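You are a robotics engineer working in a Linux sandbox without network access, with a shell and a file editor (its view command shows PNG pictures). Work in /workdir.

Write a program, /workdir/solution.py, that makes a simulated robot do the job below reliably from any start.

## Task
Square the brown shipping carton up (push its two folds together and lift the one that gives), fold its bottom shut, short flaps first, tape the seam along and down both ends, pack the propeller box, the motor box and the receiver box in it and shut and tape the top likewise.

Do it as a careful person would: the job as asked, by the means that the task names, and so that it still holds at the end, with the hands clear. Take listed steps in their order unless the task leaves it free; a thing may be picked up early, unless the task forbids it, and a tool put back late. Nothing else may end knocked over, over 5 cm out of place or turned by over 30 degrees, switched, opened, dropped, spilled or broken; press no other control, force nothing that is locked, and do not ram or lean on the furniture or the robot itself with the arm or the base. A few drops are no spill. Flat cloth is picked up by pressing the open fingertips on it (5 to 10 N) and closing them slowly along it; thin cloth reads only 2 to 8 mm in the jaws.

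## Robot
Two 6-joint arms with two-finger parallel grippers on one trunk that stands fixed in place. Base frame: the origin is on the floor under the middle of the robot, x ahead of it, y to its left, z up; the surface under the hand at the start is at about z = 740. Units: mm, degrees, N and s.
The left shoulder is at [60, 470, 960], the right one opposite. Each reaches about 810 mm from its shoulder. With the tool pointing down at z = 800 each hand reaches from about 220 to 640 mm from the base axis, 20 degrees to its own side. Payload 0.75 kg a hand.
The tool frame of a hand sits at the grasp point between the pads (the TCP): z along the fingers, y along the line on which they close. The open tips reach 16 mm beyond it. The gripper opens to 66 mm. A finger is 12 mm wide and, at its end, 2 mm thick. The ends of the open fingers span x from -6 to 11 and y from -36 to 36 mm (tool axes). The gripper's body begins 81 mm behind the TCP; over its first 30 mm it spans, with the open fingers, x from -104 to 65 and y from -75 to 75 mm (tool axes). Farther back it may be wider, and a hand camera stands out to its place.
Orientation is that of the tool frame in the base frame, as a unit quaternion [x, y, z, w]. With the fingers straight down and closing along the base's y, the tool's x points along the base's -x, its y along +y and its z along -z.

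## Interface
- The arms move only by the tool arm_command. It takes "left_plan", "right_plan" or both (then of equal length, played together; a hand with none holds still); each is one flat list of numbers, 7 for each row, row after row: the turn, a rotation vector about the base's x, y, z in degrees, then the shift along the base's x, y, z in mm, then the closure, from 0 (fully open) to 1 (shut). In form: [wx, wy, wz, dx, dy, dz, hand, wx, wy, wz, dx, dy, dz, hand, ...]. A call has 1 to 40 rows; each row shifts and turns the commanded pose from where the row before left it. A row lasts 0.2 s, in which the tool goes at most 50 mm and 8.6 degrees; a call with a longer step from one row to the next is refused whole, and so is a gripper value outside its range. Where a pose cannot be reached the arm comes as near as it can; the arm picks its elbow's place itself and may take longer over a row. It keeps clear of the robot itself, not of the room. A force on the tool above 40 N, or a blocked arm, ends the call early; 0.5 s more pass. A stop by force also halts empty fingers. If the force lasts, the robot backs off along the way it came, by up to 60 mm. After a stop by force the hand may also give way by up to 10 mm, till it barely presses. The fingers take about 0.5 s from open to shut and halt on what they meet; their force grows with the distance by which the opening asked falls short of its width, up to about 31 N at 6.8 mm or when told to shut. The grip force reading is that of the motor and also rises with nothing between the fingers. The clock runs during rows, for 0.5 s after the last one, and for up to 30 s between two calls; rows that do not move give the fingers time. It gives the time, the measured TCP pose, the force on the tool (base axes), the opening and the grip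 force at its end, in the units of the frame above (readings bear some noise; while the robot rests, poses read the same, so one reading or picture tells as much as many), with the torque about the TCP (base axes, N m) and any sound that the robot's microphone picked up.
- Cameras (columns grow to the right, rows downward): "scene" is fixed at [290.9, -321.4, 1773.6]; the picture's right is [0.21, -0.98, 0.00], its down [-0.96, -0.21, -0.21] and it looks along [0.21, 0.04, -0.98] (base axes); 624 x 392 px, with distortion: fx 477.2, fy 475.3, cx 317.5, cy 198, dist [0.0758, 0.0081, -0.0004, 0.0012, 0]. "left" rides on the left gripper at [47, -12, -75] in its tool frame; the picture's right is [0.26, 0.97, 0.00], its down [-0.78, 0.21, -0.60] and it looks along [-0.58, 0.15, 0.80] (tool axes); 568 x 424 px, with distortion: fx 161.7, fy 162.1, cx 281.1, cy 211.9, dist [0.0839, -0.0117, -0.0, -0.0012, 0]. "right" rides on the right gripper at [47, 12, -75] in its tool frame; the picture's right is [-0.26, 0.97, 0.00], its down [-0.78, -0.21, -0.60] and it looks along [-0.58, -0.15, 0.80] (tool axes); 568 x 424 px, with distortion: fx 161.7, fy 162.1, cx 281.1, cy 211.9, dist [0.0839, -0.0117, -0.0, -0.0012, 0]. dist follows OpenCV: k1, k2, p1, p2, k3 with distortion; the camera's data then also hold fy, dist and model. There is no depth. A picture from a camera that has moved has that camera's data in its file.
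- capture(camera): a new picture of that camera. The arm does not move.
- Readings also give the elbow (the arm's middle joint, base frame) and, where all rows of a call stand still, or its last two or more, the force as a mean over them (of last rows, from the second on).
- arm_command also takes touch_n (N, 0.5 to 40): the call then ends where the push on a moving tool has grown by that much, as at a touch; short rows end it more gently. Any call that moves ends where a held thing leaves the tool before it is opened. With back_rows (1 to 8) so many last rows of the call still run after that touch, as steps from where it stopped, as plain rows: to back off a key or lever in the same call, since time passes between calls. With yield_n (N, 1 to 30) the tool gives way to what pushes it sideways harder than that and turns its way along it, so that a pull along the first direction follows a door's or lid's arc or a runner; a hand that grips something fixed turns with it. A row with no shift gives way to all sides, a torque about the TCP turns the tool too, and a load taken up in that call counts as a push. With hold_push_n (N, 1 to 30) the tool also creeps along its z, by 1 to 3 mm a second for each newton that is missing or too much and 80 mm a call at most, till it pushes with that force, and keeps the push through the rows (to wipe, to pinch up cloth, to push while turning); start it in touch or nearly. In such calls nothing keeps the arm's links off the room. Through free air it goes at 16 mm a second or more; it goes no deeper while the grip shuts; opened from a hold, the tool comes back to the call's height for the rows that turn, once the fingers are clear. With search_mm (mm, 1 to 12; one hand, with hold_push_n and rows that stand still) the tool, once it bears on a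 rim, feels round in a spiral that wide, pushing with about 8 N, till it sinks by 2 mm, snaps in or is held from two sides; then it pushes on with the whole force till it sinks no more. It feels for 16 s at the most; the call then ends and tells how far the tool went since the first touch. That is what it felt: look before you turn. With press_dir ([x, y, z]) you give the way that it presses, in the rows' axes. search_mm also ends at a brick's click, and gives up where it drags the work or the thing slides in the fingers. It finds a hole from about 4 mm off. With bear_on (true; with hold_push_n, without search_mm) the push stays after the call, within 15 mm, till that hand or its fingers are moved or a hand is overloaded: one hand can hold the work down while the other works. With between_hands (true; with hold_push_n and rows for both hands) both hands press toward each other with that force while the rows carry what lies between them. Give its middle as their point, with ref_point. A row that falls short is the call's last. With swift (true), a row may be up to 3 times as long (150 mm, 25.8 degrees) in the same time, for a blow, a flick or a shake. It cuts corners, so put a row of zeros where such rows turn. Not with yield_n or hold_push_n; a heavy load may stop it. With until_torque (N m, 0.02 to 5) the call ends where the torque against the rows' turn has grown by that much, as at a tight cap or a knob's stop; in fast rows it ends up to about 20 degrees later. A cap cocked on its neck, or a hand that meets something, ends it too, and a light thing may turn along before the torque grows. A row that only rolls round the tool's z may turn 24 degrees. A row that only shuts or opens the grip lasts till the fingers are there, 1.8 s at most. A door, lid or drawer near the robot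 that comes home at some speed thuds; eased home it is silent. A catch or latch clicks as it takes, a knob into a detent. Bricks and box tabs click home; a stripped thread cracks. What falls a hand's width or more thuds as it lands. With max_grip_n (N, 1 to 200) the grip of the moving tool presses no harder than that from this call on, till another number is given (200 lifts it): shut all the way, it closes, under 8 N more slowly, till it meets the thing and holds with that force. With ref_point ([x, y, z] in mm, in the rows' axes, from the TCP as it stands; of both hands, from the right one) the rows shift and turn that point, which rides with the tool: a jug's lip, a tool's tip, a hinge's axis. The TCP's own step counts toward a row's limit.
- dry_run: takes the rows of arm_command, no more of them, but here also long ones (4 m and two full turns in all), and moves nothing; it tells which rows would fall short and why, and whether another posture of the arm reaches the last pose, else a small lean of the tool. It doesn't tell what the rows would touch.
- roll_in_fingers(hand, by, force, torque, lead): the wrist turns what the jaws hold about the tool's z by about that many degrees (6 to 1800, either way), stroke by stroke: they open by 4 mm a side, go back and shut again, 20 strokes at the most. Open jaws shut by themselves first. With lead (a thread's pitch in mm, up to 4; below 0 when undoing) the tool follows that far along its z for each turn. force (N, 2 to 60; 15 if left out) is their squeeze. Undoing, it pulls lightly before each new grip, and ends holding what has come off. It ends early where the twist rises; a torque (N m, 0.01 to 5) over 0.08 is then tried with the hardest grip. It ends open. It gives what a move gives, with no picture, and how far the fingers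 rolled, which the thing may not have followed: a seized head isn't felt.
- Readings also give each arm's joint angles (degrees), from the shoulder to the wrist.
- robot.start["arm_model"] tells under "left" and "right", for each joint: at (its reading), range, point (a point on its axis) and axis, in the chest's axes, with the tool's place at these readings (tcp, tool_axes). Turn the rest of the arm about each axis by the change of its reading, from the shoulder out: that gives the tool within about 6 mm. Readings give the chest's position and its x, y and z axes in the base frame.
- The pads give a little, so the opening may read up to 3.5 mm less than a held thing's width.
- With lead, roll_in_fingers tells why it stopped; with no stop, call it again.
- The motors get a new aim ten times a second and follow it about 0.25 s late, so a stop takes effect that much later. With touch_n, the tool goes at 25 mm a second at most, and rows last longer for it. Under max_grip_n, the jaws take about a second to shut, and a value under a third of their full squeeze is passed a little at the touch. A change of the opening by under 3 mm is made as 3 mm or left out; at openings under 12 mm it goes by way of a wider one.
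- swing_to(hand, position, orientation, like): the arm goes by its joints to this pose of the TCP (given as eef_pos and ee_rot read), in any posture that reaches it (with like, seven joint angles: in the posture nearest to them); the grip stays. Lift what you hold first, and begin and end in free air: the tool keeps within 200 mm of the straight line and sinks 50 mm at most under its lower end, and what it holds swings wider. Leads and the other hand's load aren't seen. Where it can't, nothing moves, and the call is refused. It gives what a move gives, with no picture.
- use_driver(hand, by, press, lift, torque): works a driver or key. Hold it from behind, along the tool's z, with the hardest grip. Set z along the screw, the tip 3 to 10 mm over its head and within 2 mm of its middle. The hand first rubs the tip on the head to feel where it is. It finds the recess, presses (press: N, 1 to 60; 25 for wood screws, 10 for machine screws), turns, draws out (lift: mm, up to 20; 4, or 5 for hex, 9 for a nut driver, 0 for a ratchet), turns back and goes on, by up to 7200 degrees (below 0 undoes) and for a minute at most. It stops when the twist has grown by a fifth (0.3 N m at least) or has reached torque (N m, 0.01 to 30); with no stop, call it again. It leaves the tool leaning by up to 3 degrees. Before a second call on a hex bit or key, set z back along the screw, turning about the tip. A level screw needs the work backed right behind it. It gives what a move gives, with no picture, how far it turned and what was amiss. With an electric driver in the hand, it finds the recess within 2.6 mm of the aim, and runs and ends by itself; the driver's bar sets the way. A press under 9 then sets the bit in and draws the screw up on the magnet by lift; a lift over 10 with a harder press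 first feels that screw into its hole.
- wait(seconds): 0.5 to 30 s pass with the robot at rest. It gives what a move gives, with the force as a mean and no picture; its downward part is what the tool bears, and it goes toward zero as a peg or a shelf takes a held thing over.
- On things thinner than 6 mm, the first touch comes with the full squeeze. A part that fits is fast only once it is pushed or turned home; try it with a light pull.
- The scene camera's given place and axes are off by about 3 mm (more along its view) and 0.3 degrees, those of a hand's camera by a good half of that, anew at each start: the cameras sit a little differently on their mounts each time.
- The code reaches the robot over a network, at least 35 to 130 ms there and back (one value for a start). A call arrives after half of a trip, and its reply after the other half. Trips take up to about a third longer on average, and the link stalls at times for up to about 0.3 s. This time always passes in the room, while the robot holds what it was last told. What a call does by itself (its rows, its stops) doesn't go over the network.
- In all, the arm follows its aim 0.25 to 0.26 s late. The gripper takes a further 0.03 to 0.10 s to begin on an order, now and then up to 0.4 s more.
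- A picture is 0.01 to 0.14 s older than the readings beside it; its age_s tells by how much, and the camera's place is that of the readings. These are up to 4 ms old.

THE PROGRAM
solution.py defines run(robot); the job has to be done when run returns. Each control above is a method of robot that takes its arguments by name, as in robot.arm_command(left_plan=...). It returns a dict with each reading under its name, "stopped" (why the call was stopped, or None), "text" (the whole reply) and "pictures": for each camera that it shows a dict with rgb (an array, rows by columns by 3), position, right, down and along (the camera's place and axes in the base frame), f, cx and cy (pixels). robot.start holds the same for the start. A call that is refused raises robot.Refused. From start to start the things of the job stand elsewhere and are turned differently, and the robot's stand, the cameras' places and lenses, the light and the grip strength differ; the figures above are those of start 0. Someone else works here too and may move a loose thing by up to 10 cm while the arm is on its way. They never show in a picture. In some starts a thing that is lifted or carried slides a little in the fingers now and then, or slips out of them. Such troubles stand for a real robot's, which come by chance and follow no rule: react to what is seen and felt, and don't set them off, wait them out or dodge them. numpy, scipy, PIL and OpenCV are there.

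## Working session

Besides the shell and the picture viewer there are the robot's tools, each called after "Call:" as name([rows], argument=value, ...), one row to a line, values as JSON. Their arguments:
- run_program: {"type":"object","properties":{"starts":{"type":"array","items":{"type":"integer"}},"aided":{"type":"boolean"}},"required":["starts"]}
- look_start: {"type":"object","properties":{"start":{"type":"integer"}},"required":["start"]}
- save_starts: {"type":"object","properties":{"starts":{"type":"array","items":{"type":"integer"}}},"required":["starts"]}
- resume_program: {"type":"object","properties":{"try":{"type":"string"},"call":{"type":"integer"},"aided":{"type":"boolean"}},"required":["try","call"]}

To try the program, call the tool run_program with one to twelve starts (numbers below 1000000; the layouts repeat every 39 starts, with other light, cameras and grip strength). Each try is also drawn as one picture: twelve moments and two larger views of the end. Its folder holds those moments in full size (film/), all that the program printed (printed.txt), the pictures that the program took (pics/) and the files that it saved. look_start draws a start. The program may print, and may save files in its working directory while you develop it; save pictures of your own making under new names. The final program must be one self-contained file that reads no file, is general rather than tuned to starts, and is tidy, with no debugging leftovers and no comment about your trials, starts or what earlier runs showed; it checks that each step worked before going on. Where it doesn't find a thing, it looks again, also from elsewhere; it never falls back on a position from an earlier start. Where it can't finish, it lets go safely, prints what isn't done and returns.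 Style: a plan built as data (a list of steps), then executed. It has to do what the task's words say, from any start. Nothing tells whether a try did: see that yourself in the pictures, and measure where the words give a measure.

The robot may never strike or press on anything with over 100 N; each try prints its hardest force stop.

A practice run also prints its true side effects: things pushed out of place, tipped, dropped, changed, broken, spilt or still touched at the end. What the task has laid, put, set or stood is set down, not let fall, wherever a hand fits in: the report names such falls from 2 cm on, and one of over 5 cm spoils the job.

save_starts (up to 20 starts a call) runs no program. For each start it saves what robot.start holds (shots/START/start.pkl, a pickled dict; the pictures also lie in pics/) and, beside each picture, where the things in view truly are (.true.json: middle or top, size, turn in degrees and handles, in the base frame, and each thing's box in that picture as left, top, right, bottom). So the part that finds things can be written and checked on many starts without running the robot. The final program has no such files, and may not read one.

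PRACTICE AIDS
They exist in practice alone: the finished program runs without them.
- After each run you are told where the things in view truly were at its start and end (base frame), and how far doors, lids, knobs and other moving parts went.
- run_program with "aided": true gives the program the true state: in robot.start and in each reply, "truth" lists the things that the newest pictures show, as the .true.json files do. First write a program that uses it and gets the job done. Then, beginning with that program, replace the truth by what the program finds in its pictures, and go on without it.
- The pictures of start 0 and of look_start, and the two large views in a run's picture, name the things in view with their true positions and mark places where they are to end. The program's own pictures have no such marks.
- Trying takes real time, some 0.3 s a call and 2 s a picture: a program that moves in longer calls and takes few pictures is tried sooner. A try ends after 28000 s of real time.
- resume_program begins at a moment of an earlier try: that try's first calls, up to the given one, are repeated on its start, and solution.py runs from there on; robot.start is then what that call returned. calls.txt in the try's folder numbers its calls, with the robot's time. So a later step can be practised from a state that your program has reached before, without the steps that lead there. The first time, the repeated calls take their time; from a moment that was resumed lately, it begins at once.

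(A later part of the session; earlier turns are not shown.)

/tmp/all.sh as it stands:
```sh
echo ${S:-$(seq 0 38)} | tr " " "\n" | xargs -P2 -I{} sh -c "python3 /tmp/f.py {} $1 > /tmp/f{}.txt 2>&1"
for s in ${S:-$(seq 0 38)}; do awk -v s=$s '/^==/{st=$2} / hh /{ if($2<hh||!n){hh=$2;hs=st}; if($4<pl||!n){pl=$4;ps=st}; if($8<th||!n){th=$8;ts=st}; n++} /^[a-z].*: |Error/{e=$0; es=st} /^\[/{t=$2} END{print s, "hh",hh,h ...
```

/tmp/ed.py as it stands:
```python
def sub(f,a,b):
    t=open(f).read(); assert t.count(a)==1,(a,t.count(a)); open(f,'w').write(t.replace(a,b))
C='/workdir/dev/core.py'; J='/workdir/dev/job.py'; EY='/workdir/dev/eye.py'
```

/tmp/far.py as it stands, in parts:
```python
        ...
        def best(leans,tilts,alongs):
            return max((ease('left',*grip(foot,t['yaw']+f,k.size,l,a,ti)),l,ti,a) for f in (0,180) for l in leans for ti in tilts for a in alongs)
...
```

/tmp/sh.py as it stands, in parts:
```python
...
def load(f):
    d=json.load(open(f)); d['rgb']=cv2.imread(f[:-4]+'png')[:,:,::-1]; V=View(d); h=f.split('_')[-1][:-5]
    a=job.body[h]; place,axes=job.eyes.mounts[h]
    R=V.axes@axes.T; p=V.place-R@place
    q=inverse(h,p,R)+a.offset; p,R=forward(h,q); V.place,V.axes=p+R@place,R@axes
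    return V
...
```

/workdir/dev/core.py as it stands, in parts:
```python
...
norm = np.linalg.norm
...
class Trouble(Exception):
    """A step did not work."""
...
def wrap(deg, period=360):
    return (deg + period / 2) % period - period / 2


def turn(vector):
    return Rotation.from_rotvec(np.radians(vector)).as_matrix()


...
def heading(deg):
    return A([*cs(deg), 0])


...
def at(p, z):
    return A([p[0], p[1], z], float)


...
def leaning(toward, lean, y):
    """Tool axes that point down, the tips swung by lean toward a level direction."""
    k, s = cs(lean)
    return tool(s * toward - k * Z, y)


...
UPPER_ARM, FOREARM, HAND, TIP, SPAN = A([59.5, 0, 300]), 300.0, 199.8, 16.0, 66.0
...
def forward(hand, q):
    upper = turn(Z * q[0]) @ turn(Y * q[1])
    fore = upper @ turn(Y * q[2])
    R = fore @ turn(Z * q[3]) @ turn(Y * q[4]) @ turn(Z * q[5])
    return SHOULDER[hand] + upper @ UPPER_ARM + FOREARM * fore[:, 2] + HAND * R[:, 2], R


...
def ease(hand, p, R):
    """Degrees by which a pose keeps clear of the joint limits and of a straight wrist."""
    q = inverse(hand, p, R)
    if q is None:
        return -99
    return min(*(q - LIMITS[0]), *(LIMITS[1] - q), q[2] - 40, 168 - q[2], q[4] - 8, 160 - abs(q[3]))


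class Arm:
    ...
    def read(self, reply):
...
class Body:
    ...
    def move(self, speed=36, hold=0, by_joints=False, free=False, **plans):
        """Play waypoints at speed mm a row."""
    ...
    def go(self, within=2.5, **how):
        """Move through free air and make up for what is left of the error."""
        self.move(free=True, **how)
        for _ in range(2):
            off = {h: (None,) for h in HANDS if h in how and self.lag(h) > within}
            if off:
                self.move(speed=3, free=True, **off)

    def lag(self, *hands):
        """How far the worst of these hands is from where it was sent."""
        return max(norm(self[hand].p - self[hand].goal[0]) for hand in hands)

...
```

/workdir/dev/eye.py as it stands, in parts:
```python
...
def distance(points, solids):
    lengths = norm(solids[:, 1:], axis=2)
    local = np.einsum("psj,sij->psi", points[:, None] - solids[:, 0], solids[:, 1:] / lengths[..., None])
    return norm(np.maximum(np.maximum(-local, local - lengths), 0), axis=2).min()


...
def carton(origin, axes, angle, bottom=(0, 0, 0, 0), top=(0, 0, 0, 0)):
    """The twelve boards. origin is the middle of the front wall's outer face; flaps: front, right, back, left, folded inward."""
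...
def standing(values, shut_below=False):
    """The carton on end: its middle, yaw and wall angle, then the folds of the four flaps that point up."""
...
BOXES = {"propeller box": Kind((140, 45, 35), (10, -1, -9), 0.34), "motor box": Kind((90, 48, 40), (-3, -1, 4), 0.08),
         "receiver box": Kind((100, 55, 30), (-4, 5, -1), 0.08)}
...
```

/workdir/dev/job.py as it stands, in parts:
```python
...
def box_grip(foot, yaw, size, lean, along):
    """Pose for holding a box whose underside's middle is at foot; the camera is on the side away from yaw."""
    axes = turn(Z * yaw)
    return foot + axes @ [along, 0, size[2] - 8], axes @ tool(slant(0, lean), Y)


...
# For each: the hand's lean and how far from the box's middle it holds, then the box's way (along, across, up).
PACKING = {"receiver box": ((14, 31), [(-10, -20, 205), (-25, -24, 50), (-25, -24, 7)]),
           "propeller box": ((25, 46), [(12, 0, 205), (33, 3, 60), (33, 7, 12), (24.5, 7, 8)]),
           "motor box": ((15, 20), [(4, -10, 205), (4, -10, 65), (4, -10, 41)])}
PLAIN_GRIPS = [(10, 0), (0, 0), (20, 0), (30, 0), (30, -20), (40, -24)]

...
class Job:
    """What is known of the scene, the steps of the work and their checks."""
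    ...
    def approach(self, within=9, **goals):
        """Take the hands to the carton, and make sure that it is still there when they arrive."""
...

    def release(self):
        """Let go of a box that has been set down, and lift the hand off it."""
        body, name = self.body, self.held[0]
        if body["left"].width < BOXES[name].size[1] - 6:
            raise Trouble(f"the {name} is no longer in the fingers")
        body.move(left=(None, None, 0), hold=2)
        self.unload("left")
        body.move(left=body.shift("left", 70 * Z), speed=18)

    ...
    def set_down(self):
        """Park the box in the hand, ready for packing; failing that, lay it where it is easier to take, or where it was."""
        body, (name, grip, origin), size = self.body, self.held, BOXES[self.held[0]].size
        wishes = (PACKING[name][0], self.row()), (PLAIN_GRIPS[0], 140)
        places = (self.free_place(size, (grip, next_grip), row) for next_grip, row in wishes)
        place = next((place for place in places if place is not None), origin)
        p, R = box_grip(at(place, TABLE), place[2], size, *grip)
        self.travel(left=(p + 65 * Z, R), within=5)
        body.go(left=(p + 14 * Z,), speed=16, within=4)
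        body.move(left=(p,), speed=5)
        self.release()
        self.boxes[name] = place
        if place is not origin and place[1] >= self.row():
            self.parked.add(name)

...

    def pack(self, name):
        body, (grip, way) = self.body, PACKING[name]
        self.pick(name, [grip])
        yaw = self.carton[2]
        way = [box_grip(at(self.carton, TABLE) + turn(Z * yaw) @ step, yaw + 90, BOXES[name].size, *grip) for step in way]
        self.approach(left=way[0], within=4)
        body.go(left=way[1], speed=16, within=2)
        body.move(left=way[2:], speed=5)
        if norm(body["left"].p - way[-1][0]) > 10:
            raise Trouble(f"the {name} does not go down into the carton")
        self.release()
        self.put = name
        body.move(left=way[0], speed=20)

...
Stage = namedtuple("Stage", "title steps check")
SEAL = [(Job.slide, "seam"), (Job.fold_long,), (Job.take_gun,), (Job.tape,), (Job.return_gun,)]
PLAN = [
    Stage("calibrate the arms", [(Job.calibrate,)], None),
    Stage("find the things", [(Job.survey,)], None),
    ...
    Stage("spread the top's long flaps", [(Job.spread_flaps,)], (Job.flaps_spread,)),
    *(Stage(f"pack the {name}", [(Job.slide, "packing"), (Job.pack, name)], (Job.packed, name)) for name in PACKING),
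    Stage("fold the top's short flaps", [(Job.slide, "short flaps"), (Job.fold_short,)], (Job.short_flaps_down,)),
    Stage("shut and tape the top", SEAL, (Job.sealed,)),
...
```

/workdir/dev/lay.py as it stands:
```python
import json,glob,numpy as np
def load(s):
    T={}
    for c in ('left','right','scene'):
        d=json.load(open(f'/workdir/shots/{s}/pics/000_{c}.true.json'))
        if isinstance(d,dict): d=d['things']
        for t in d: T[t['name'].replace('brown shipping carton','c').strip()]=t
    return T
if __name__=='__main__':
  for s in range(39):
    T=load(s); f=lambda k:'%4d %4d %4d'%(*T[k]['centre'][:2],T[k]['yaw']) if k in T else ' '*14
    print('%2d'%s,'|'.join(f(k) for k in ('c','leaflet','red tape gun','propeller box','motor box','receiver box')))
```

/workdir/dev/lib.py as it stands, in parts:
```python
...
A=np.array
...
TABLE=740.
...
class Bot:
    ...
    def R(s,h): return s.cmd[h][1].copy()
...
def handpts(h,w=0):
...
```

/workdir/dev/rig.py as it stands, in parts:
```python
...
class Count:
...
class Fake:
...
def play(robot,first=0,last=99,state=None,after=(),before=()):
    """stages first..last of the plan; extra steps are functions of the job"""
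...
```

```bash
cd /workdir; sed -n 331,648p dev/eye.py
```

```text
    return ((view.pixels(points, error) - seen) * normal).sum(1)


def mount_error(hand, shots):
    """How far a hand's camera sits from its given place (tool axes), by where the fingers show."""
    start, end, outward = np.tile(FINGER_EDGES * [1, -1 if hand == "left" else 1, 1], (7, 1, 1)).swapaxes(0, 1)
    points = start + np.repeat(np.linspace(0, 1, 7), len(FINGER_EDGES))[:, None] * (end - start)
    shift = np.zeros(3)
    for window in (10, 5, 3):
        found = []
        for view, q in shots:
            p, R = forward(hand, q)
            good, *edge = seek(view, np.r_[R @ shift, 0, 0, 0], p + points @ R.T, (end - start) @ R.T / 20, outward @ R.T, dark, window)
            found.append((view, R, p + points[good] @ R.T, *edge))
        shift = least_squares(
            lambda x: np.concatenate([gaps(view, np.r_[R @ x, 0, 0, 0], *edge) for view, R, *edge in found] + [x / 2]),
            shift, loss="soft_l1", f_scale=0.5).x
    return shift


def joint_errors(scene, shots, flat):
    """The errors of both arms' joint readings and of the scene camera that make all views of the flat carton agree."""
    middle = A([*flat[:2], TABLE])
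    found = [(None, scene, None, match(blank, flat, [0, 0, 0], [(scene, 1, 0.1)], windows=(3, 2)).edges[0])]
    for hand in HANDS:
        for view, q in shots[hand]:
            fit = match(blank, flat, [0, 0, 0], [(view, 15, 4)], windows=(30, 22, 14, 8, 5, 3, 2))
            if fit.share > 0.4:
                found.append((hand, view, q, fit.edges[0]))
    if min(sum(entry[0] == hand for entry in found) for hand in HANDS) < 3:
        raise Trouble("the hands' cameras do not make out the flat carton")
    spread = A([1.2, 0.6, 0.6, 2.5, 2.5, 2.5] * 2 + [3, 3, 4, 0.3, 0.3, 0.3] + [20, 20, 2])

    def misses(x):
        parts = [x / spread]
        for hand, view, q, (points, *edge) in found:
            error = x[12:18]
            if hand:
                (p0, R0), (p, R) = forward(hand, q), forward(hand, q + x[6 * HANDS.index(hand):][:6])
                error = np.r_[p + R @ R0.T @ (view.place - p0) - view.place, rotvec(R @ R0.T)]
            moved = middle + (points - middle) @ turn(Z * x[20]).T + [x[18], x[19], 0]
            miss = gaps(view, error, moved, *edge)
            parts.append(np.arcsinh(2 * miss) / (8 if hand else 4))
        return np.concatenate(parts)

    result = least_squares(misses, np.zeros(len(spread)), max_nfev=40)
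    print('   bundle', result.x, np.median(abs(np.sinh(result.fun[21:] * 8) / 2)), len(found))  #D
    return {"left": result.x[:6], "right": result.x[6:12], "scene": result.x[12:18]}


class Eyes:
    def __init__(self, robot, body):
        self.robot, self.body, self.scene_error, self.mounts = robot, body, np.zeros(6), {}
        for hand in HANDS:
            view, arm = View(robot.start["pictures"][hand]), body[hand]
            self.mounts[hand] = arm.R.T @ (view.place - arm.p), arm.R.T @ view.axes

    def look(self, camera="scene"):
        view = View(self.robot.capture(camera=camera)["pictures"][camera])
        if camera == "scene":
            view.shift(self.scene_error)
        else:
            arm, (place, axes) = self.body[camera], self.mounts[camera]
            view.place, view.axes = arm.p + arm.R @ place, arm.R @ axes
        return view

    def calibrate(self, scene, shots, flat):
        for hand in HANDS:
            shift = mount_error(hand, shots[hand])
            self.mounts[hand] = self.mounts[hand][0] + shift, self.mounts[hand][1]
            for view, q in shots[hand]:
                view.place = view.place + forward(hand, q)[1] @ shift
        errors = joint_errors(scene, shots, flat)
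        self.scene_error = self.scene_error + errors["scene"]
        for hand in HANDS:
            self.body[hand].correct(errors[hand])


def table_grey(plan, middle, radius):
    """How bright the bare table is round a place on a map."""
    cells = plan[(norm(MAP - middle, axis=2) < radius) & (np.ptp(plan, axis=2) < 20) & (plan.min(2) > 60)]
    return np.percentile(cells, 60) if len(cells) else 255


def find_blank(view):
    """x, y and yaw of the flat carton's front wall, or None."""
    plan = view.plan(TABLE + 10)
    tone, hidden = warmth(plan), plan.mean(2) < 0.7 * table_grey(plan, (450, 0), 300)
    card = (tone > 0.1) & (tone < 0.42)
    middle, yaw, worth = best_rectangle(np.maximum(card, 0.4 * hidden), LONG + SHORT, 274, range(-138, -41, 3))
    fit = match(blank, [*(middle - SHORT / 2 * heading(yaw)[:2]), yaw], [15, 15, 4], [(view, 0, 0)], windows=(10, 6, 4, 3, 2),
                hiding=FURNITURE[:1])
    return fit.values if worth > 0.5 and fit.share > 0.35 else None


def table_edges(view):
    """The x of the table's near edge and the y of its left one, as far as a picture shows them."""
    light = view.plan(TABLE).mean(2)
    light = np.ma.masked_array(np.log(light + 10), light == 0)
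    xs, ys = MAP[:, 0, 0], MAP[0, :, 1]

    def steps(rises):
        return (np.ma.median(rises, 1).filled(0) > 0.07) & (rises.count(1) > 35)

    near = steps((light[2:] - light[:-2])[:, (ys > -600) & (ys < 300)])
    left = steps((light[:, :-2] - light[:, 2:])[(xs > 300) & (xs < 740)].T)
    return xs[1:-1][near & (xs[1:-1] < 340)].max(initial=190), ys[1:-1][left & (ys[1:-1] > 270)].min(initial=400)


def find_leaflet(view):
    """The middle and the yaw of the leaflet's foot, or None."""
    plan = view.plan(TABLE)
    neutral, light = np.ptp(plan, axis=2) < 0.17 * plan.mean(2), plan[..., 0]
    ahead = np.max([np.roll(light, cells, 0) for cells in (2, 3, 4)], 0)
    step = neutral & np.roll(neutral, 3, 0) & (light > 1.07 * ahead) & (ahead > 0.7 * table_grey(plan, (450, 0), 300))
    middle, yaw, worth = best_rectangle(step & (MAP[..., 0] > 450), 420, 9, range(-115, -64, 2))
    return A([middle[0] - 2.5 * CELL, middle[1], yaw]) if worth > 0.12 else None


def leaflet(foot):
    return placed(A([[[-215, 0, 0], [430, 0, 0], [0, 193, 265], [0, 53, -38.6]]]), at(foot, TABLE), turn(Z * foot[2]))


# ---------------------------------------------------------------- the boxes

Kind = namedtuple("Kind", "size hue faintest")
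BOXES = {"propeller box": Kind((140, 45, 35), (10, -1, -9), 0.34), "motor box": Kind((90, 48, 40), (-3, -1, 4), 0.08),
         "receiver box": Kind((100, 55, 30), (-4, 5, -1), 0.08)}


def tint(rgb, hue):
    """How strongly colours show a hue."""
    grey, hue = rgb.mean(-1, keepdims=True), unit(hue)
    chroma = (rgb - grey) / (grey + 25)
    return chroma @ hue - norm(np.cross(chroma, hue), axis=-1)


def parcel(size):
    """A box in its own axes, from the middle of its underside."""
    return A([block(*((-0.5, 0.5), (-0.5, 0.5), (0, 1)) * A(size)[:, None])])


def lying(size, place):
    return placed(parcel(size), at(place, TABLE), turn(Z * place[2]))


def paint(kind, grey):
    """What counts as a box's surface: its hue, or print and glare that are brighter than the table's grey."""
    return lambda rgb: np.clip(np.maximum(tint(rgb, kind.hue) / 0.2, (rgb.min(-1) / grey - 1.12) / 0.2), 0, 1)


def find_box(kind, view, last, hiding):
    """x, y and yaw of a box, or None. It is sought round where it was last, then all over the table."""
    length, width, height = kind.size
    plan = view.plan(TABLE + height, hiding)
    colour = paint(kind, table_grey(plan, (450, 100) if last is None else last[:2], 220))
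    strong = np.clip((tint(plan, kind.hue) - kind.faintest) / 0.1, 0, 1).astype(np.float32)
    score = (cv2.morphologyEx(strong, cv2.MORPH_CLOSE, np.ones((5, 5))) + colour(plan)) / 2 + 0.2 * (plan.max(2) == 0)
    regions = [MAP[..., 1] > -350] if last is None else [norm(MAP - last[:2], axis=2) < length / 2 + 130, MAP[..., 1] > -350]

    def fitted(guess):
        scale = view.lens[0, 0] / norm(view.place - at(guess, TABLE + height))
        fit = match(lambda place: lying(kind.size, place), guess, [15, 15, 10], [(view, 0, 0)],
                    paint(kind, table_grey(plan, guess[:2], 130)), [max(2, round(scale * mm)) for mm in (24, 18, 12, 8, 5, 4)], spacing=5)
        top = rectangle(fit.values, length - 6, width - 6) & (plan.max(2) > 0)
        if top.sum() * CELL ** 2 < 0.35 * length * width or strong[top].mean() < 0.06:
            return 0, guess
        print('      cand', fit.values, round(fit.share, 2), strong[top].mean().round(2), score[top].mean().round(2))  #D
        return fit.share * min(1, score[top].mean() / 0.5), fit.values

    found = [(0, None)] if last is None else [fitted(last)]
    for region in regions:
        for _ in range(2):
            middle, yaw, worth = best_rectangle(score * region, length, width, range(0, 180, 8))
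            if worth > 0.2:
                found.append(fitted(A([*middle, yaw])))
            share, place = max(found, key=lambda result: result[0])
            if share > 0.8:
                return place
            region = region & ~rectangle([*middle, yaw], length + 40, width + 40)
    return place if share > 0.5 else None


def inside_shares(view, kind, place, spot):
    """How much of a box's top shows in the carton by its colour, and how much of the spot meant for it is not bare card."""
    length, width, height = kind.size
    plan, inside = view.plan(TABLE + spot[2] + height), rectangle(place, LONG, SHORT)
    under = rectangle(A([*(at(place, 0) + turn(Z * place[2]) @ spot)[:2], place[2]]), width - 12, length - 12)
    light = np.log(plan + 8) - np.median(np.log(plan + 8)[inside], 0)
    lit = plan.max(2) > 70  # not hidden by a finger
    unlike = lit & ((np.ptp(light, axis=2) > 0.15) | (light.mean(2) > 0.35))
    coloured = inside & unlike & (tint(plan, kind.hue) > kind.faintest + 0.08)
    print('    inside', round(coloured.sum() * CELL ** 2 / (length * width), 2), round(unlike[under].mean() / max(lit[under].mean(), 0.6), 2))  #D
    return coloured.sum() * CELL ** 2 / (length * width), unlike[under].mean() / max(lit[under].mean(), 0.6)


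# ---------------------------------------------------------------- the tape gun

ROLL, ROLLER = A([37.5, 7.5, 0]), A([141.5, -50.5, 0])
RIM, HUB, FACE, GUN_HEIGHT = 55.0, 37.0, 24.0, TABLE + 29


def orange(rgb):
    r, g, b = np.moveaxis(rgb, -1, 0)
    return np.clip(np.minimum(g - b, 1.5 * (r - g)) / (r + 20) / 0.22, 0, 1)


def red(rgb):
    r, g, b = np.moveaxis(rgb, -1, 0)
    return np.clip((r - g - abs(g - b)) / (r + 20) / 0.35, 0, 1)


def gun_edges(eye):
    """Edges of the tape gun seen from a place, in its own axes: (points, along, outward, colour) for each kind."""
    radial = A([heading(a) for a in range(0, 360, 6)])
    round_, toward = np.cross(Z, radial), (eye - ROLL) * [1, 1, 0]
    far = radial @ toward < RIM
    edges = [(ROLL + FACE * Z + HUB * radial, round_, -radial, orange),
             ((ROLL + FACE * Z + RIM * radial)[far], round_[far], radial[far], orange)]
    for side in (1, -1):
        if norm(toward) > RIM + 10:
            out = heading(bearing(toward) + side * math.degrees(math.acos(RIM / norm(toward))))
            edges.append((ROLL + RIM * out + np.outer(np.arange(-18, 20, 4), Z), Z, out, orange))
        corner = A([0, -17.3 + side * 10, 15.5]) if side * (eye[1] + 17) < 12 else A([0, -17 + side * 11.5, -14])
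        edges.append((corner + np.outer(np.r_[-48:-28:3, -145:-50:12], X), X, side * Y, red))
    edges.append((A([-25.5, -17, 16]) + np.outer([-6, -3, 0, 3, 6], Y), Y, X, red))
    return edges


def match_gun(view, pose, values, spread, windows):
    """Fit pose(values), the gun's place and axes, to a picture. Returns the values and how well its edges fit."""
    for window in windows:
        p, R = pose(values)
        found = []
        for points, along, outward, colour in gun_edges(R.T @ (view.place - p)):
            world = p + points @ R.T
            keep = view.within(view.pixels(world), 3) & ((world - view.place) @ view.axes[:, 2] > 20)
            along, outward = (np.broadcast_to(v, points.shape)[keep] @ R.T / 2 for v in (along, outward))
            good, *edge = seek(view, np.zeros(6), world[keep], along, outward, colour, window, 0) if keep.any() else (keep[:0], *np.zeros((2, 0, 2)))
            found.append((points[keep][good], *edge))
        points, seen, normal = map(np.concatenate, zip(*found))

        def misses(x):
            p, R = pose(x)
            return gaps(view, np.zeros(6), p + points @ R.T, seen, normal)

        scale = max(window / 4, 0.7)
        values = least_squares(lambda x: np.r_[np.arcsinh(misses(x) / scale), x / spread], values, max_nfev=12).x
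    return values, (abs(misses(values)) < 2.5).sum() / 140


def find_gun(view):
    """x, y and yaw of the tape gun as it lies on the table, and how well it fits."""
    plan = view.plan(GUN_HEIGHT + FACE)
    hub, _, worth = best_rectangle(cv2.erode(red(plan), np.ones((3, 3))), 50, 50, [0])
    handle = red(view.plan(GUN_HEIGHT + 10)).astype(np.float32)

    def cover(yaw):
        points = hub + ((np.outer(np.arange(-145, -30, 8), X) - 17 * Y - ROLL) @ turn(Z * yaw).T)[:, :2]
        return view.sample((points - MAP[0, 0])[:, ::-1] / CELL, handle).mean()

    yaws = max(range(-180, 180, 4), key=cover) + np.arange(-20, 21, 2)
    covers = A([cover(yaw) for yaw in yaws])
    yaw = np.median(yaws[covers >= 0.9 * covers.max()])
    guess = A([*(hub - (turn(Z * yaw) @ ROLL)[:2]), yaw])
    if worth < 0.3 or covers.max() < 0.3:
        return guess, 0
    change, share = match_gun(view, lambda x: (at(guess + x, GUN_HEIGHT), turn(Z * (guess + x)[2])), np.zeros(3), A([10, 10, 6]), (10, 6, 3, 2))
    return guess + change, share


def best_pattern(pattern):
    """x, y, yaw and worth of the place where a pattern fits best; pattern(x, y) lists maps, each with the cells meant to be high."""
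    grid, fits = CELL * np.dstack(np.mgrid[-42:43, -42:43]), []
    for yaw in range(-180, 180, 4):
        parts = pattern(*np.moveaxis(grid @ turn(Z * yaw)[:2, :2], 2, 0))
        worth = np.prod([cv2.filter2D(score.astype(np.float32), -1, cells / cells.sum()) for score, cells in parts], 0)
        fits.append((A([*MAP.reshape(-1, 2)[worth.argmax()], yaw]), worth.max()))
    return max(fits, key=lambda fit: fit[1])


def find_overturned_gun(view):
    """The gun as it lies on its other side, where its steel plate hides half of the roll."""
    plan = view.plan(GUN_HEIGHT + 14)
    reds, oranges = red(plan), orange(plan)
    plain = (plan.min(2) > 60) * (1 - reds) * (1 - oranges)

    def pattern(x, y):
        radius, handle = np.where(y < -24, np.hypot(x - ROLL[0], y + ROLL[1]), 99), np.where(abs(x + 103) < 48, abs(y - 17), 99)
        return [(reds, handle < 12), (1 - reds, abs(handle - 34) < 8), (plain, np.hypot(x / 3 - 6, y - 6) < 20),
                (reds, radius < HUB - 3), (oranges, (radius > HUB + 3) & (radius < RIM))]

    return best_pattern(pattern)


def find_gun_on_edge(view):
    """The gun as it stands on edge, on the tail of its handle and on its roll or its roller."""
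    reds, crown = red(view.plan(TABLE + 32)), view.plan(TABLE + 100)
    tape = orange(crown) * (1 - red(crown))

    def pattern(x, y):
        handle, roll = np.where(abs(x + 88) < 60, abs(y), 99), np.where(abs(x - ROLL[0]) < 30, abs(y), 99)
        return [(reds, handle < 17), (1 - reds, abs(handle - 36) < 10), (tape, roll < 22)]

    return best_pattern(pattern)


def plate_side(views, place):
    """1 if a gun that stands on edge has its steel plate on its left, else -1; the other side shows the red hub."""
    ahead, left, vote = heading(place[2]), heading(place[2] + 90), 0
    hub, steps = at(place, TABLE + RIM) + ROLL[0] * ahead, np.arange(-12, 13, 4)[:, None]
    for view in views:
        facing = unit(view.place - hub) @ left
        rgb = view.colours(hub + np.sign(facing) * FACE * left + steps * ahead + steps[:, None] * Z)
        steel = (rgb.min(2) > 70) * (1 - red(rgb)) * (1 - orange(rgb))
        print('    side', round(facing, 2), round(steel.mean(), 2), round(red(rgb).mean(), 2))  #D
        vote += facing * abs(facing) * (steel - red(rgb)).mean()
    return 1 if vote > 0 else -1
```

```bash
cd /workdir; cat /tmp/f.py; cat dev/rig.py; cat dev/sol_dev.py; cat dev/build.py; cat dev/S
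```

```text
"""offline run on a layout with perfect sight: f.py start [last stage]"""
import sys; sys.path.insert(0,'/workdir/dev')
from rig import *; from job import *
import lay, job, eye
n=int(sys.argv[1]); T=lay.load(n); F=Fake(n); V=View(F.start['pictures']['scene'])
import os; rng=np.random.default_rng([n,int(os.environ.get('NOISE',0))]); SH=rng.normal(size=3)*[6,6,1]*('NOISE' in os.environ)
pl=lambda k:A([*T[k]['centre'][:2],T[k]['yaw']],float)+SH
def blank_(s):
    if s.flat is None: s.flat=pl('c') if 'c' in T else find_blank(V)
    s.withdraw(*HANDS); return s.flat
Job.see_blank=blank_
Job.see_box=lambda s,name,*v:s.boxes.setdefault(name,pl(name))
def sg(s,*v):
    if s.gun is None: s.gun=pl('red tape gun') if 'red tape gun' in T else A([460,-560,10.])
    s.gun_home=s.gun; return s.gun
Job.see_gun=sg
def fc(v,g,*a):
    g=g.copy()
    if g[3]==88: g[3]=91
    return Fit(g,1,0,0)
job.shear_seen=lambda *a:0; job.find_carton=fc; job.match_carton=fc; job.taped=lambda *a:1; job.inside_shares=lambda *a:(1,1); job.TRIES=1
Eyes.calibrate=lambda *a:None
job.match_gun=lambda v,p,x,*a:(x,1); job.match=lambda sh,g,*a,**k:Fit(g,1,0,0)
job.table_edges=lambda v:A(eye.table_edges(V))+[float(os.environ.get('NEAR',0)),0]
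if job.find_leaflet(V) is not None: F.clear=skin(leaflet(job.find_leaflet(V))[:,:]*1,16)[:0]; F.leaf=leaflet(job.find_leaflet(V))
F.clear=None
_fl=job.find_leaflet
def fl(v):
    j=Count.job
    if j.nudged: F.leaf=leaflet(j.leaflet); return j.leaflet
    return _fl(V)
job.find_leaflet=fl
play(F,0,int(sys.argv[2]) if sys.argv[2:] else 99)
"""dev harness: logging, truth, resume, fake robot"""
import sys, os, pickle, traceback, time; sys.path.insert(0,'/workdir/dev')
import core
from core import *
import lib
np.set_printoptions(precision=1, suppress=True, linewidth=170)
def log(self,reply,plans):
    out=f"[{self.robot.n} {reply['time_s']:.0f}s] {(reply['stopped'] or '')[:60]}{','.join(self.heard)}{[(k[:22],v) for k,v in reply.items() if 'reach' in k or 'short' in k] or ''}"
    for h in plans:
        a=self[h]; i=lambda v:' '.join('%.0f'%x for x in v)
        out+=f" {h[0].upper()} p[{i(a.p)}] e[{i(a.p-a.goal[0])}] r[{i(rotvec(a.R@a.goal[1].T))}] F[{i(a.force)}] w{a.width:.0f}"
    print(out.replace('-0 ','0 ').replace('-0]','0]'))
Body.log=log
class Count:
    def __init__(s,robot,n=0): s.r=robot; s.n=n; s.start=robot.start; s.Refused=robot.Refused; s.truth={}; s.note(s.start); s.fake=isinstance(robot,Fake)
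    def note(s,r):
        for t in r.get('truth',[]) or []: s.truth[t['name'].replace('brown shipping carton','c').strip()]=t
    def __getattr__(s,k):
        if k.startswith('__'): raise AttributeError(k)
        def f(**kw):
            s.n+=1; r=getattr(s.r,k)(**kw); s.note(r)
            if k!='arm_command' and r.get('heard'): print('    HEARD',k,r['heard'])
            return r
        return f
    def __reduce__(s): return (int,(s.n,))
    def tr(s,*cams):
        if s.fake or not s.truth: return s.truth
        s.truth={}
        for c in cams or ('scene',): s.capture(camera=c)
        c=s.truth.get('c',{}); sh=lambda k:''.join(w[0] for w in k.split()).upper().replace('F','f',1) if k.startswith('front') else ''.join(w[0] for w in k.split()).upper()
        an={k[2:]:t['now'] for k,t in s.truth.items() if 'now' in t}
        print('    truth',*[c[k] for k in ('centre','yaw','tilt') if k in c],' '.join(f'{sh(k)}={v:.0f}' for k,v in sorted(an.items(),key=lambda kv:kv[0].split()[1:]+[kv[0]]) if abs(v)>1.5))
        g=s.truth.get('red tape gun'); job=getattr(Count,'job',None)
        if g and job and g['centre'][2]>790:
            import mo,job as J; a=job.body['right']; c,G=mo.guntruth(g,a.R@J.GUN_TOOL.T); ro=c+G@J.ROLLER; loc=''
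            if hasattr(job,'top'): t=heading(job.carton[2]); loc=A([t,np.cross(Z,t),Z])@(ro-job.top)
            print('    roller',ro.round(),loc,'psi %.0f'%math.degrees(math.atan2(-G[2,0],G[2,1])),'cant %.0f'%math.degrees(G[2,2]),'tcp',(G.T@(a.p-c)).round(),'slip',rotvec(G.T@a.R@J.GUN_TOOL.T).round())
        for k in s.truth:
            if not k.startswith('c') and k not in ('red tape gun','leaflet','motor box','propeller box','receiver box'): print('    ',s.truth[k])
        return s.truth
    def gun(s,p,axes,slip,share):
        import mo,job as J; job=Count.job; t=heading(job.carton[2]); B=A([t,np.cross(Z,t),Z]); top=getattr(job,'top',Z); out='      ro %s slip %s %.2f'%((B@(p+axes@J.ROLLER-top)).round(),slip.round(),share)
        g=s.truth.pop('red tape gun',None); c=s.truth.get('c')
        if g and c and not isinstance(s.r,Fake):
            cc,G=mo.guntruth(g,axes); t=heading(c['yaw']); B=A([t,np.cross(Z,t),Z]); top=at(A(c['centre'])+86.75*B[1]*(-1 if job.upright else 1),top[2]); B=B*(-1 if job.upright else 1); B[2]=Z
            out+=' true %s psi %.0f cant %.0f'%((B@(cc+G@J.ROLLER-top)).round(),math.degrees(math.atan2(-G[2,0],G[2,1])),math.degrees(G[2,2]))
        print(out.replace('. ',' ').replace('.]',']'))
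class Fake:
    Refused=KeyboardInterrupt
    def __init__(s,start):
        s.start=pickle.load(open(f'/workdir/shots/{start}/start.pkl','rb')); s.t=0
        import lay; s.start['truth']=list(lay.load(start).values())
        s.q={h:Arm(h,s.start).q for h in HANDS}; s.cmd={h:forward(h,s.q[h]-SAG) for h in HANDS}; s.w={h:66 for h in HANDS}; s.clear=None
        s.HP={h:{} for h in HANDS}
    def pts(s,h):
        w=int(s.w[h]/11+.5)*11
        if w not in s.HP[h]: s.HP[h][w]=lib.handpts(h,w)
        p,R=forward(h,s.q[h]); P=s.HP[h][w]; return p+P@R.T,P[:,2]<-12
    def leafgap(s,P):
        import eye; j=Count.job; L=getattr(s,'leaf',None)
        if L is None: return 999
        for h in HANDS:
            if j.loads[h]: P=np.vstack([P,eye.skin(eye.placed(j.loads[h][0],*forward(h,s.q[h])),20)])
        n=-unit(L[0,3]); u=unit(L[0,1]); w=(P-L[0,0])@u; d=(P-L[0,0])@n; d=d[(w>-5)&(w<435)&(P[:,2]<1015)]
        return d.min() if len(d) else 999
    def fat(s):
        names=[f.name for f in traceback.extract_stack()]; return s.boxw() if {'pick','park','pack','set_down'}&set(names) else 23. if {'take_gun','tape','return_gun'}&set(names) else 0
    def boxw(s):
        import eye; f=sys._getframe()
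        while 'name' not in f.f_locals or f.f_locals['name'] not in eye.BOXES: f=f.f_back
        return eye.BOXES[f.f_locals['name']].size[1]-2.
    def reply(s):
        r={'stopped':None,'text':'','time_s':s.t,'pictures':s.start['pictures']}
        for h in HANDS:
            p,R=forward(h,s.q[h]); j=s.q[h]*([-1,1,1,-1,1,-1] if h=='left' else 1)
            r.update({h+'_eef_pos':p,h+'_ee_rot':Rotation.from_matrix(R).as_quat(),h+'_width':max(s.w[h],3. if not s.fat() else s.fat()),h+'_wrist_force':[0,0,0],h+'_joint angles':np.insert(j,2,0)})
        return r
    def arm_command(s,**kw):
        pl={h:A(kw[h+'_plan']).reshape(-1,7) for h in HANDS if h+'_plan' in kw}; m=[999]*4; q6={h:999 for h in pl}
        for i in range(len(next(iter(pl.values())))):
            for h,P in pl.items():
                r=P[i]; assert norm(r[:3])<8.6 and norm(r[3:6])<50,r
                p,R=s.cmd[h]; s.cmd[h]=(p+r[3:6],turn(r[:3])@R); q=inverse(h,*s.cmd[h],s.q[h]); assert q is not None
                q=q+SAG; d=q-s.q[h]; s.q[h]=s.q[h]+np.sign(d)*np.maximum(abs(d)-FRICTION,0); s.w[h]=66*(1-r[6]); q6[h]=min(q6[h],abs(q[4]))
            (a,ua),(b,ub)=s.pts('left'),s.pts('right'); both=np.vstack([a[ua],b[ub]])
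            c=[lib.gap(a,b),np.maximum(both[:,0]-172,both[:,2]-835).min(),both[:,2].min()-740,s.leafgap(np.vstack([a,b]))]
            m=np.minimum(m,c); s.t+=.2
        s.t+=.6
        print('        hh %.0f plat %.0f tab %.0f thing %.0f'%tuple(m),*[f'{h[0]}{s.q[h].round().astype(int)} q6>{q6[h]:.0f}' for h in pl])
        return s.reply()
    def capture(s,camera): return s.reply()
    def wait(s,seconds): s.t+=seconds; return s.reply()
def play(robot,first=0,last=99,state=None,after=(),before=()):
    """stages first..last of the plan; extra steps are functions of the job"""
    import job as J
    if not isinstance(robot,Fake): sys.stdout=open('log.txt','w',buffering=1)
    if state:
        job=pickle.load(open('/workdir/runs/'+state,'rb')); rb=Count(robot,job.robot); job.robot=job.body.robot=job.eyes.robot=rb
    else: rb=Count(robot); job=J.Job(rb)
    Count.job=job
    try:
        for f in before: f(job)
        for i,st in list(enumerate(J.PLAN))[first:last+1]:
            print('####',i,st.title)
            if not J.perform(job,st):
                print('FAILED',st.title)
                with suppress(Trouble): job.recover()
                return job
            if not isinstance(robot,Fake): pickle.dump(job,open(f'{i}_{rb.n}.pkl','wb'))
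        for f in after: f(job)
        print('ALL DONE')
    except Exception: print('CRASH',traceback.format_exc()[-900:])
    return job
def draw(view,solids,error=np.zeros(6),found=None,sc=2):
    import eye
    im=cv2.resize(np.clip(view.rgb,0,255).astype(np.uint8)[:,:,::-1],None,fx=sc,fy=sc,interpolation=cv2.INTER_CUBIC)
    i,w,r=eye.rim(solids,4); P=np.einsum('ni,nij->nj',w,solids[i]); o=view.place+error[:3]
    ok=(eye.entry(solids,o,P-o)>0.995)&((P-o)@view.axes[:,2]>.4*norm(P-o,axis=1))
    for u in view.pixels(P[ok],error): cv2.circle(im,tuple(int(x) for x in (u+.5)*sc),0,(255,0,0),1)
    if found is not None:
        for u in found[1]: cv2.circle(im,tuple(int(x) for x in (u+.5)*sc),2,(0,0,255),-1)
    return im
def things(path):
    import json
    d=json.load(open(path)); d=d['things'] if isinstance(d,dict) else d
    return {t['name'].replace('brown shipping carton','c').strip():t for t in d}
import sys; sys.path.insert(0,'/workdir/dev')
from rig import *
def run(robot): play(robot)
"""merge core, eye and job into a self-contained solution"""
import sys
HEAD=open('/workdir/dev/head.txt').read()
out=HEAD
for n in ('core','eye','job'):
    lines=[l for l in open(f'/workdir/dev/{n}.py').read().split('\n') if not l.endswith('#D')]
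    t='\n'.join(lines).replace(' + 99 * self.robot.fake','').strip('\n')
    out+=t+('\n\n\n' if n!='job' else '\n')
assert 'fake' not in out and 'truth' not in out and '#D' not in out
compile(out,'solution.py','exec')
open(sys.argv[1] if sys.argv[1:] else '/workdir/solution.py','w').write(out)
print(len(out.split('\n')),'lines')
#!/bin/bash
# summary of a batch: S 082
for d in /workdir/runs/$1*; do echo "== $(basename $d): $(grep -E '^(FAILED|ALL|CRASH)' $d/log.txt) $(grep -E '^\[[0-9]' $d/log.txt | tail -1 | cut -d']' -f1) $(grep -E '^    sealed' $d/log.txt | sed -E 's/np.float64//g; s/\].*//; s/[()]//g; s/(\.[0-9][0-9])[0-9]*/\1/g' | tr -d '\n' | sed 's/ *sealed//g') $(grep -E '^    inside' $d/log.txt | sed 's/    inside//' | tr '\n' ';')"; grep -E "^[a-z].*: |Error" $d/log.txt | cut -c1-130 | sed 's/^/     /'; done
```

```bash
cd /workdir; cat > /tmp/pk.py <<'E'
import sys; sys.path.insert(0,'/workdir/dev')
from job import *
import lib
np.set_printoptions(precision=0,suppress=True,linewidth=160)
def cart(x,y,yaw): return A([x,y,yaw,90,-31,0,-31,0.])
def ev(f,w):
    E=[];D=[]
    for ah,dx,dy,dyaw in product((0,40),(-9,9),(-9,9),(-3.5,3.5)):
        c=cart(380+.6*ah+dx,dy,180+dyaw); p,R=f(c); E.append(ease('left',p,R))
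    c=cart(380,0,180); p,R=f(c); P=p+lib.handpts('left',w)@R.T
    return 'ease %.0f..%.0f dist %.0f'%(min(E),max(E),distance(P,standing(c,True)))
def box(name,grip,step): return lambda c: box_grip(at(c,TABLE)+turn(Z*c[2])@step,c[2]+90,BOXES[name].size,*grip)
for name,grip,steps in (("propeller box",(25,46),[(12,0,205),(27,3,60),(27,3,7)]),("motor box",(15,20),[(4,-10,205),(-5,-10,205),(-15,-10,205),(-20,-10,150),(-35,-10,60),(-35,-10,7)]),("receiver box",(14,31),[(-10,-20,205),(4,-20,205),(10,-20,205),(-2,-20,70),(-2,-20,46)])):
    for s in steps: print(name,s,ev(box(name,grip,s),55))
def nud(lean,ac,a,h):
    def f(c):
        al=heading(c[2]); R=leaning(-al,lean,np.cross(Z,-al)); return at(c,TABLE)+turn(Z*c[2])@[a,ac,h]-R@[10,0,4],R
    return f
for lean in (20,25,30,35):
  for ac in (-5,0):
    print(lean,ac,[ev(nud(lean,ac,a,h),44) for a,h in ((-45,215),(-68,70),(-68,46),(-46,46))])
E
python3 /tmp/pk.py; sed -n '/def handpts/,/^def /p' dev/lib.py
```

```text
propeller box (12, 0, 205) ease -3..20 dist 84
propeller box (27, 3, 60) ease 20..28 dist 15
propeller box (27, 3, 7) ease 15..23 dist 13
motor box (4, -10, 205) ease -12..16 dist 93
motor box (-5, -10, 205) ease -22..14 dist 93
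motor box (-15, -10, 205) ease -99..11 dist 84
motor box (-20, -10, 150) ease -10..19 dist 54
motor box (-35, -10, 60) ease -4..23 dist 7
motor box (-35, -10, 7) ease -1..19 dist 7
receiver box (-10, -20, 205) ease -99..13 dist 84
receiver box (4, -20, 205) ease -11..16 dist 89
receiver box (10, -20, 205) ease -7..18 dist 84
receiver box (-2, -20, 70) ease 10..27 dist 33
receiver box (-2, -20, 46) ease 11..25 dist 21
20 -5 ['ease -99..8 dist 61', 'ease -10..17 dist 15', 'ease -9..17 dist 3', 'ease 2..19 dist 2']
20 0 ['ease -99..5 dist 61', 'ease -15..15 dist 15', 'ease -13..15 dist 3', 'ease -1..18 dist 2']
25 -5 ['ease -17..14 dist 62', 'ease -0..20 dist 18', 'ease 1..18 dist 4', 'ease 8..21 dist 6']
25 0 ['ease -99..12 dist 62', 'ease -4..19 dist 23', 'ease -3..17 dist 4', 'ease 6..20 dist 10']
30 -5 ['ease -5..19 dist 62', 'ease 6..22 dist 16', 'ease 6..19 dist 3', 'ease 13..22 dist 3']
30 0 ['ease -9..18 dist 62', 'ease 3..21 dist 20', 'ease 4..18 dist 8', 'ease 10..21 dist 8']
35 -5 ['ease 3..24 dist 63', 'ease 11..23 dist 13', 'ease 11..20 dist 0', 'ease 14..22 dist 0']
35 0 ['ease -0..23 dist 63', 'ease 8..22 dist 17', 'ease 9..19 dist 5', 'ease 12..22 dist 5']
def handpts(h,w=0):
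    P=[]; sg=-1 if h=='left' else 1
    for s in (1,-1):
        for z in np.linspace(16,-60,9):
            t=2+.45*(16-z); hw=6+.29*(16-z)
            P+=[[x,s*(w/2+y),z] for x in (-hw,0,hw) for y in (0,t)]
        P+=list(boxpts((-28,28),(s*w/2,s*(w/2+36)),(-60,-81)))
    P+=list(boxpts((-35,35),(-78,78),(-81,-105)))+list(boxpts((-104,-55),(-22,22),(-100,-145)))+list(boxpts((-60,-30),(-20,20),(-105,-140)))
    P+=list(boxpts((35,65),(sg*12-15,sg*12+15),(-65,-100)))+list(boxpts((-32,32),(-35,35),(-105,-215)))
    return A(P)
def world(h,p,R,w=0): return p+handpts(h,w)@R.T
```

```bash
cd /workdir; cat > /tmp/e1.py <<'E'
exec(open('/tmp/ed.py').read())
sub(J,'''PACKING = {"receiver box": ((14, 31), [(-10, -20, 205), (-25, -24, 50), (-25, -24, 7)]),
           "propeller box": ((25, 46), [(12, 0, 205), (33, 3, 60), (33, 7, 12), (24.5, 7, 8)]),
           "motor box": ((15, 20), [(4, -10, 205), (4, -10, 65), (4, -10, 41)])}
''','''PACKING = {"propeller box": ((25, 46), [(12, 0, 205), (27, 3, 60), (27, 3, 7)]),
           "motor box": ((15, 20), [(8, -10, 205), (-35, -10, 65), (-35, -10, 7)]),
           "receiver box": ((14, 31), [(10, -20, 205), (-3, -20, 72), (-3, -20, 45)])}
CLOSE_UP = [(-30, 0, 210), (-70, 0, 75), (-70, 0, 46), (-46, 0, 46), (-56, 0, 52), (-30, 0, 210)]  # the way of the fingers' sides
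''')
sub(J,'''    def release(self):
        """Let go of a box that has been set down, and lift the hand off it."""
        body, name = self.body, self.held[0]
        if body["left"].width < BOXES[name].size[1] - 6:
            raise Trouble(f"the {name} is no longer in the fingers")
        body.move(left=(None, None, 0), hold=2)
''','''    def release(self, spare=SPAN):
        """Let go of a box that has been set down, opening by so much more than its width, and lift the hand off it."""
        body, name, width = self.body, self.held[0], BOXES[self.held[0]].size[1]
        if body["left"].width < width - 6:
            raise Trouble(f"the {name} is no longer in the fingers")
        body.move(left=(None, None, max(0, 1 - (width + spare) / SPAN)), hold=2)
''')
sub(J,'''        yaw = self.carton[2]
        way = [box_grip(at(self.carton, TABLE) + turn(Z * yaw) @ step, yaw + 90, BOXES[name].size, *grip) for step in way]
''','''        way = [box_grip(self.inside(step), self.carton[2] + 90, BOXES[name].size, *grip) for step in way]
''')
sub(J,'''        self.release()
        self.put = name
        body.move(left=way[0], speed=20)
''','''        self.release(10)
        self.put = name
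        body.move(left=way[0], speed=20)
        self.robot.tr()  #D

    def close_up(self):
        """Draw the motor box up to the propeller box, across the gap that was left for a finger."""
        body, along = self.body, heading(self.carton[2])
        R = leaning(-along, 30, np.cross(along, Z))
        way = [(self.inside(step) - R @ [10, 0, 4], R, 1 / 3) for step in CLOSE_UP]
        self.approach(left=way[0], within=4)
        body.go(left=way[1], speed=16, within=2)
        body.move(left=way[2:4], speed=4)
        if body.lag("left") > 9:
            raise Trouble("the motor box does not follow the fingers")
        body.move(left=way[4:], speed=16)
        self.robot.tr()  #D
''')
sub(J,'''    def pack(self, name):
''','''    def inside(self, step):
        """The point that lies so far along the carton, across it and above the table."""
        return at(self.carton, TABLE) + turn(Z * self.carton[2]) @ step

    def pack(self, name):
''')
sub(J,'''    *(Stage(f"pack the {name}", [(Job.slide, "packing"), (Job.pack, name)], (Job.packed, name)) for name in PACKING),
''','''    PACK["propeller box"],
    PACK["motor box"],
    Stage("push the two boxes together", [(Job.close_up,)], None),
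    PACK["receiver box"],
''')
sub(J,'''PLAN = [
''','''PACK = {name: Stage(f"pack the {name}", [(Job.slide, "packing"), (Job.pack, name)], (Job.packed, name)) for name in BOXES}
PLAN = [
''')
E
python3 /tmp/e1.py; cat > solution.py <<'E'
import sys; sys.path.insert(0,'/workdir/dev')
from rig import *
import json
ST={100:'9_281', 110:'9_292', 114:'9_304', 115:'9_282', 29:'9_271', 32:'9_279', 34:'9_275', 36:'9_299', 55:'9_323', 75:'9_307'}
def which(robot):
    p=A(robot.start['left_eef_pos']); best=[]
    for s,k in ST.items():
        j=pickle.load(open(f'/workdir/runs/100_start{s}/{k}.pkl','rb')); a=j.body['left']
        best.append((norm(forward('left',a.q-a.offset)[0]-p),s))
    return min(best)[1]
def boxes(job):
    t=job.robot.truth; c=t['c']; B=turn(Z*job.carton[2])
    for k in ('propeller box','motor box','receiver box'):
        if k in t: print('    BOX',k,(B.T@(A(t[k]['centre'])-at(job.carton,740))).round(1),round(wrap(t[k]['yaw']-job.carton[2]-90,180),1),t[k].get('tilt'))
def run(robot):
    import job as J
    s=which(robot); old=Count.tr
    def tr(self,*c):
        r=old(self,*c); boxes(Count.job); return r
    Count.tr=tr
    play(robot,10,14,state=f'100_start{s}/{ST[s]}.pkl')
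E
S="22 5" NOISE=1 NEAR=12 sh /tmp/all.sh
```

```text
22 hh 11 catch_flap plat 10 catch_flap leaf -32 make_room 783s]  
5 hh 12 catch_flap plat 14 tape leaf -18 make_room 776s]  
```

Call:
resume_program(try="100_start29", call=271, aided=true)

```text
start 29: the program ran to its end; ended at 543 s after 0 calls; force stops 0; side effects: none; picture: runs/110_start29/film.png
truly, at the start (base frame, mm): brown shipping carton middle [435.0, -155.0, 742.0], turned -90.0 degrees; propeller box middle [376.0, 180.0, 757.0], turned 4.0 degrees; brown shipping carton inside top [390.0, -155.0, 828.0], turned -90.0 degrees; motor box middle [456.0, 53.0, 760.0], turned 74.0 degrees; receiver box middle [642.0, 71.0, 755.0], turned -21.0 degrees; brown shipping carton back bottom flap middle [341.0, -325.0, 752.0], turned to 0.0 degrees (shut 90.0, open 0.0); brown shipping carton back wall middle [435.0, -325.0, 752.0], turned to 178.0 degrees (shut 90.0, open 0.0); brown shipping carton right bottom flap middle [345.0, -360.0, 745.0], turned to -0.0 degrees (shut 90.0, open 0.0); brown shipping carton right wall middle [435.0, -360.0, 745.0], turned to 2.0 degrees (shut 90.0, open 0.0); brown shipping carton front bottom flap middle [341.0, -155.0, 742.0], turned to 0.0 degrees (shut 90.0, open 0.0); brown shipping carton left bottom flap middle [345.0, -120.0, 749.0], turned to 0.0 degrees (shut 90.0, open 0.0); brown shipping carton back top flap middle [529.0, -325.0, 752.0], turned to 0.0 degrees (shut 90.0, open 0.0); brown shipping carton left wall middle [435.0, -120.0, 749.0], turned to 2.0 degrees (shut 90.0, open 0.0); brown shipping carton right top flap middle [525.0, -360.0, 745.0], turned to -0.0 degrees (shut 90.0, open 0.0); brown shipping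 carton front top flap middle [529.0, -155.0, 742.0], turned to 0.0 degrees (shut 90.0, open 0.0); brown shipping carton left top flap middle [525.0, -120.0, 749.0], turned to 0.0 degrees (shut 90.0, open 0.0)
truly, at the end (base frame, mm): brown shipping carton middle [376.0, 88.0, 792.0], turned -1.0 degrees; propeller box middle [307.0, 288.0, 757.0], turned 180.0 degrees; brown shipping carton inside top [374.0, 1.0, 748.0], turned -1.0 degrees; motor box middle [440.0, 288.0, 760.0], turned 180.0 degrees; receiver box middle [617.0, 288.0, 755.0], turned 0.0 degrees; brown shipping carton front top flap middle [377.0, 111.0, 880.0], turned to -32.1 degrees (shut 90.0, open 0.0)
truly, parts that move: brown shipping carton back bottom flap turns from 90 (shut) to 0 (open) degrees: 0 at the start, -61.4 to 90.4 on the way, 90 at the end; brown shipping carton back wall turns from 90 (shut) to 0 (open) degrees: 178 at the start, 45 to 178 on the way, 92.2 at the end; brown shipping carton right bottom flap turns from 90 (shut) to 0 (open) degrees: -0 at the start, -0 to 158.4 on the way, 90 at the end; brown shipping carton right wall turns from 90 (shut) to 0 (open) degrees: 2 at the start, 2 to 135 on the way, 87.8 at the end; brown shipping carton front bottom flap turns from 90 (shut) to 0 (open) degrees: 0 at the start, -6.7 to 90.4 on the way, 90.3 at the end; brown shipping carton left bottom flap turns from 90 (shut) to 0 (open) degrees: 0 at the start, -1.3 to 158.2 on the way, 90 at the end; brown shipping carton back top flap turns from 90 (shut) to 0 (open) degrees: 0 at the start, -63 to 1.1 on the way, -30.6 at the end; brown shipping carton left wall turns from 90 (shut) to 0 (open) degrees: 2 at the start, 2 to 135 on the way, 87.8 at the end
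```

```bash
cd /workdir; cat runs/110_start29/printed.txt | tail -20; cat runs/110_start29/log.txt | tail; ls runs/110_start29
```

```text
    place, choice = self.boxes[name], self.grip_for(name, grips)
                                      ~~~~~~~~~~~~~^^^^^^^^^^^^^
  File "/workdir/dev/job.py", line 528, in grip_for
    place, size, solids = self.boxes[name], BOXES[name].size, self.obstacles(name)
                                                              ~~~~~~~~~~~~~~^^^^^^
  File "/workdir/dev/job.py", line 302, in obstacles
    axes = turn(Z * self.gun[2]) @ turn(-20 * (self.tilt < 0) * Y) @ turn(X * self.tilt)
                                               ^^^^^^^^^
AttributeError: 'Job' object has no attribute 'tilt'

calls.txt
film
film.png
log.txt
pics
printed.txt
solution.py
```

```bash
cd /workdir; grep -n "tilt\|handled" dev/drop.py | head; python3 - <<'E'
import sys,pickle; sys.path.insert(0,'/workdir/dev')
from rig import *; import job
j=pickle.load(open('runs/100_start29/9_271.pkl','rb')); F=Fake(0); k=job.Job(Count(F))
print(set(vars(k))-set(vars(j)), set(vars(j))-set(vars(k)))
E
sed -i "s/    play(robot,10,14,state=f'100_start{s}\/{ST\[s\]}.pkl')/    play(robot,10,14,state=f'100_start{s}\/{ST[s]}.pkl',before=[lambda j:vars(j).update(tilt=0,handled=False)])/" solution.py; tail -2 solution.py
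```

```text
7:    g=job.robot.truth.get('red tape gun',{}); return [g.get(k) for k in ('centre','yaw','tilt')]
10:        job.tilt,job.way_back=0,None; body=job.body
34:        job.tilt,job.way_back=0,None; body=job.body
51:        job.tilt,job.way_back=0,None; body=job.body
{'way_back', 'tilt'} set()
    Count.tr=tr
    play(robot,10,14,state=f'100_start{s}/{ST[s]}.pkl',before=[lambda j:vars(j).update(tilt=0,handled=False)])
```

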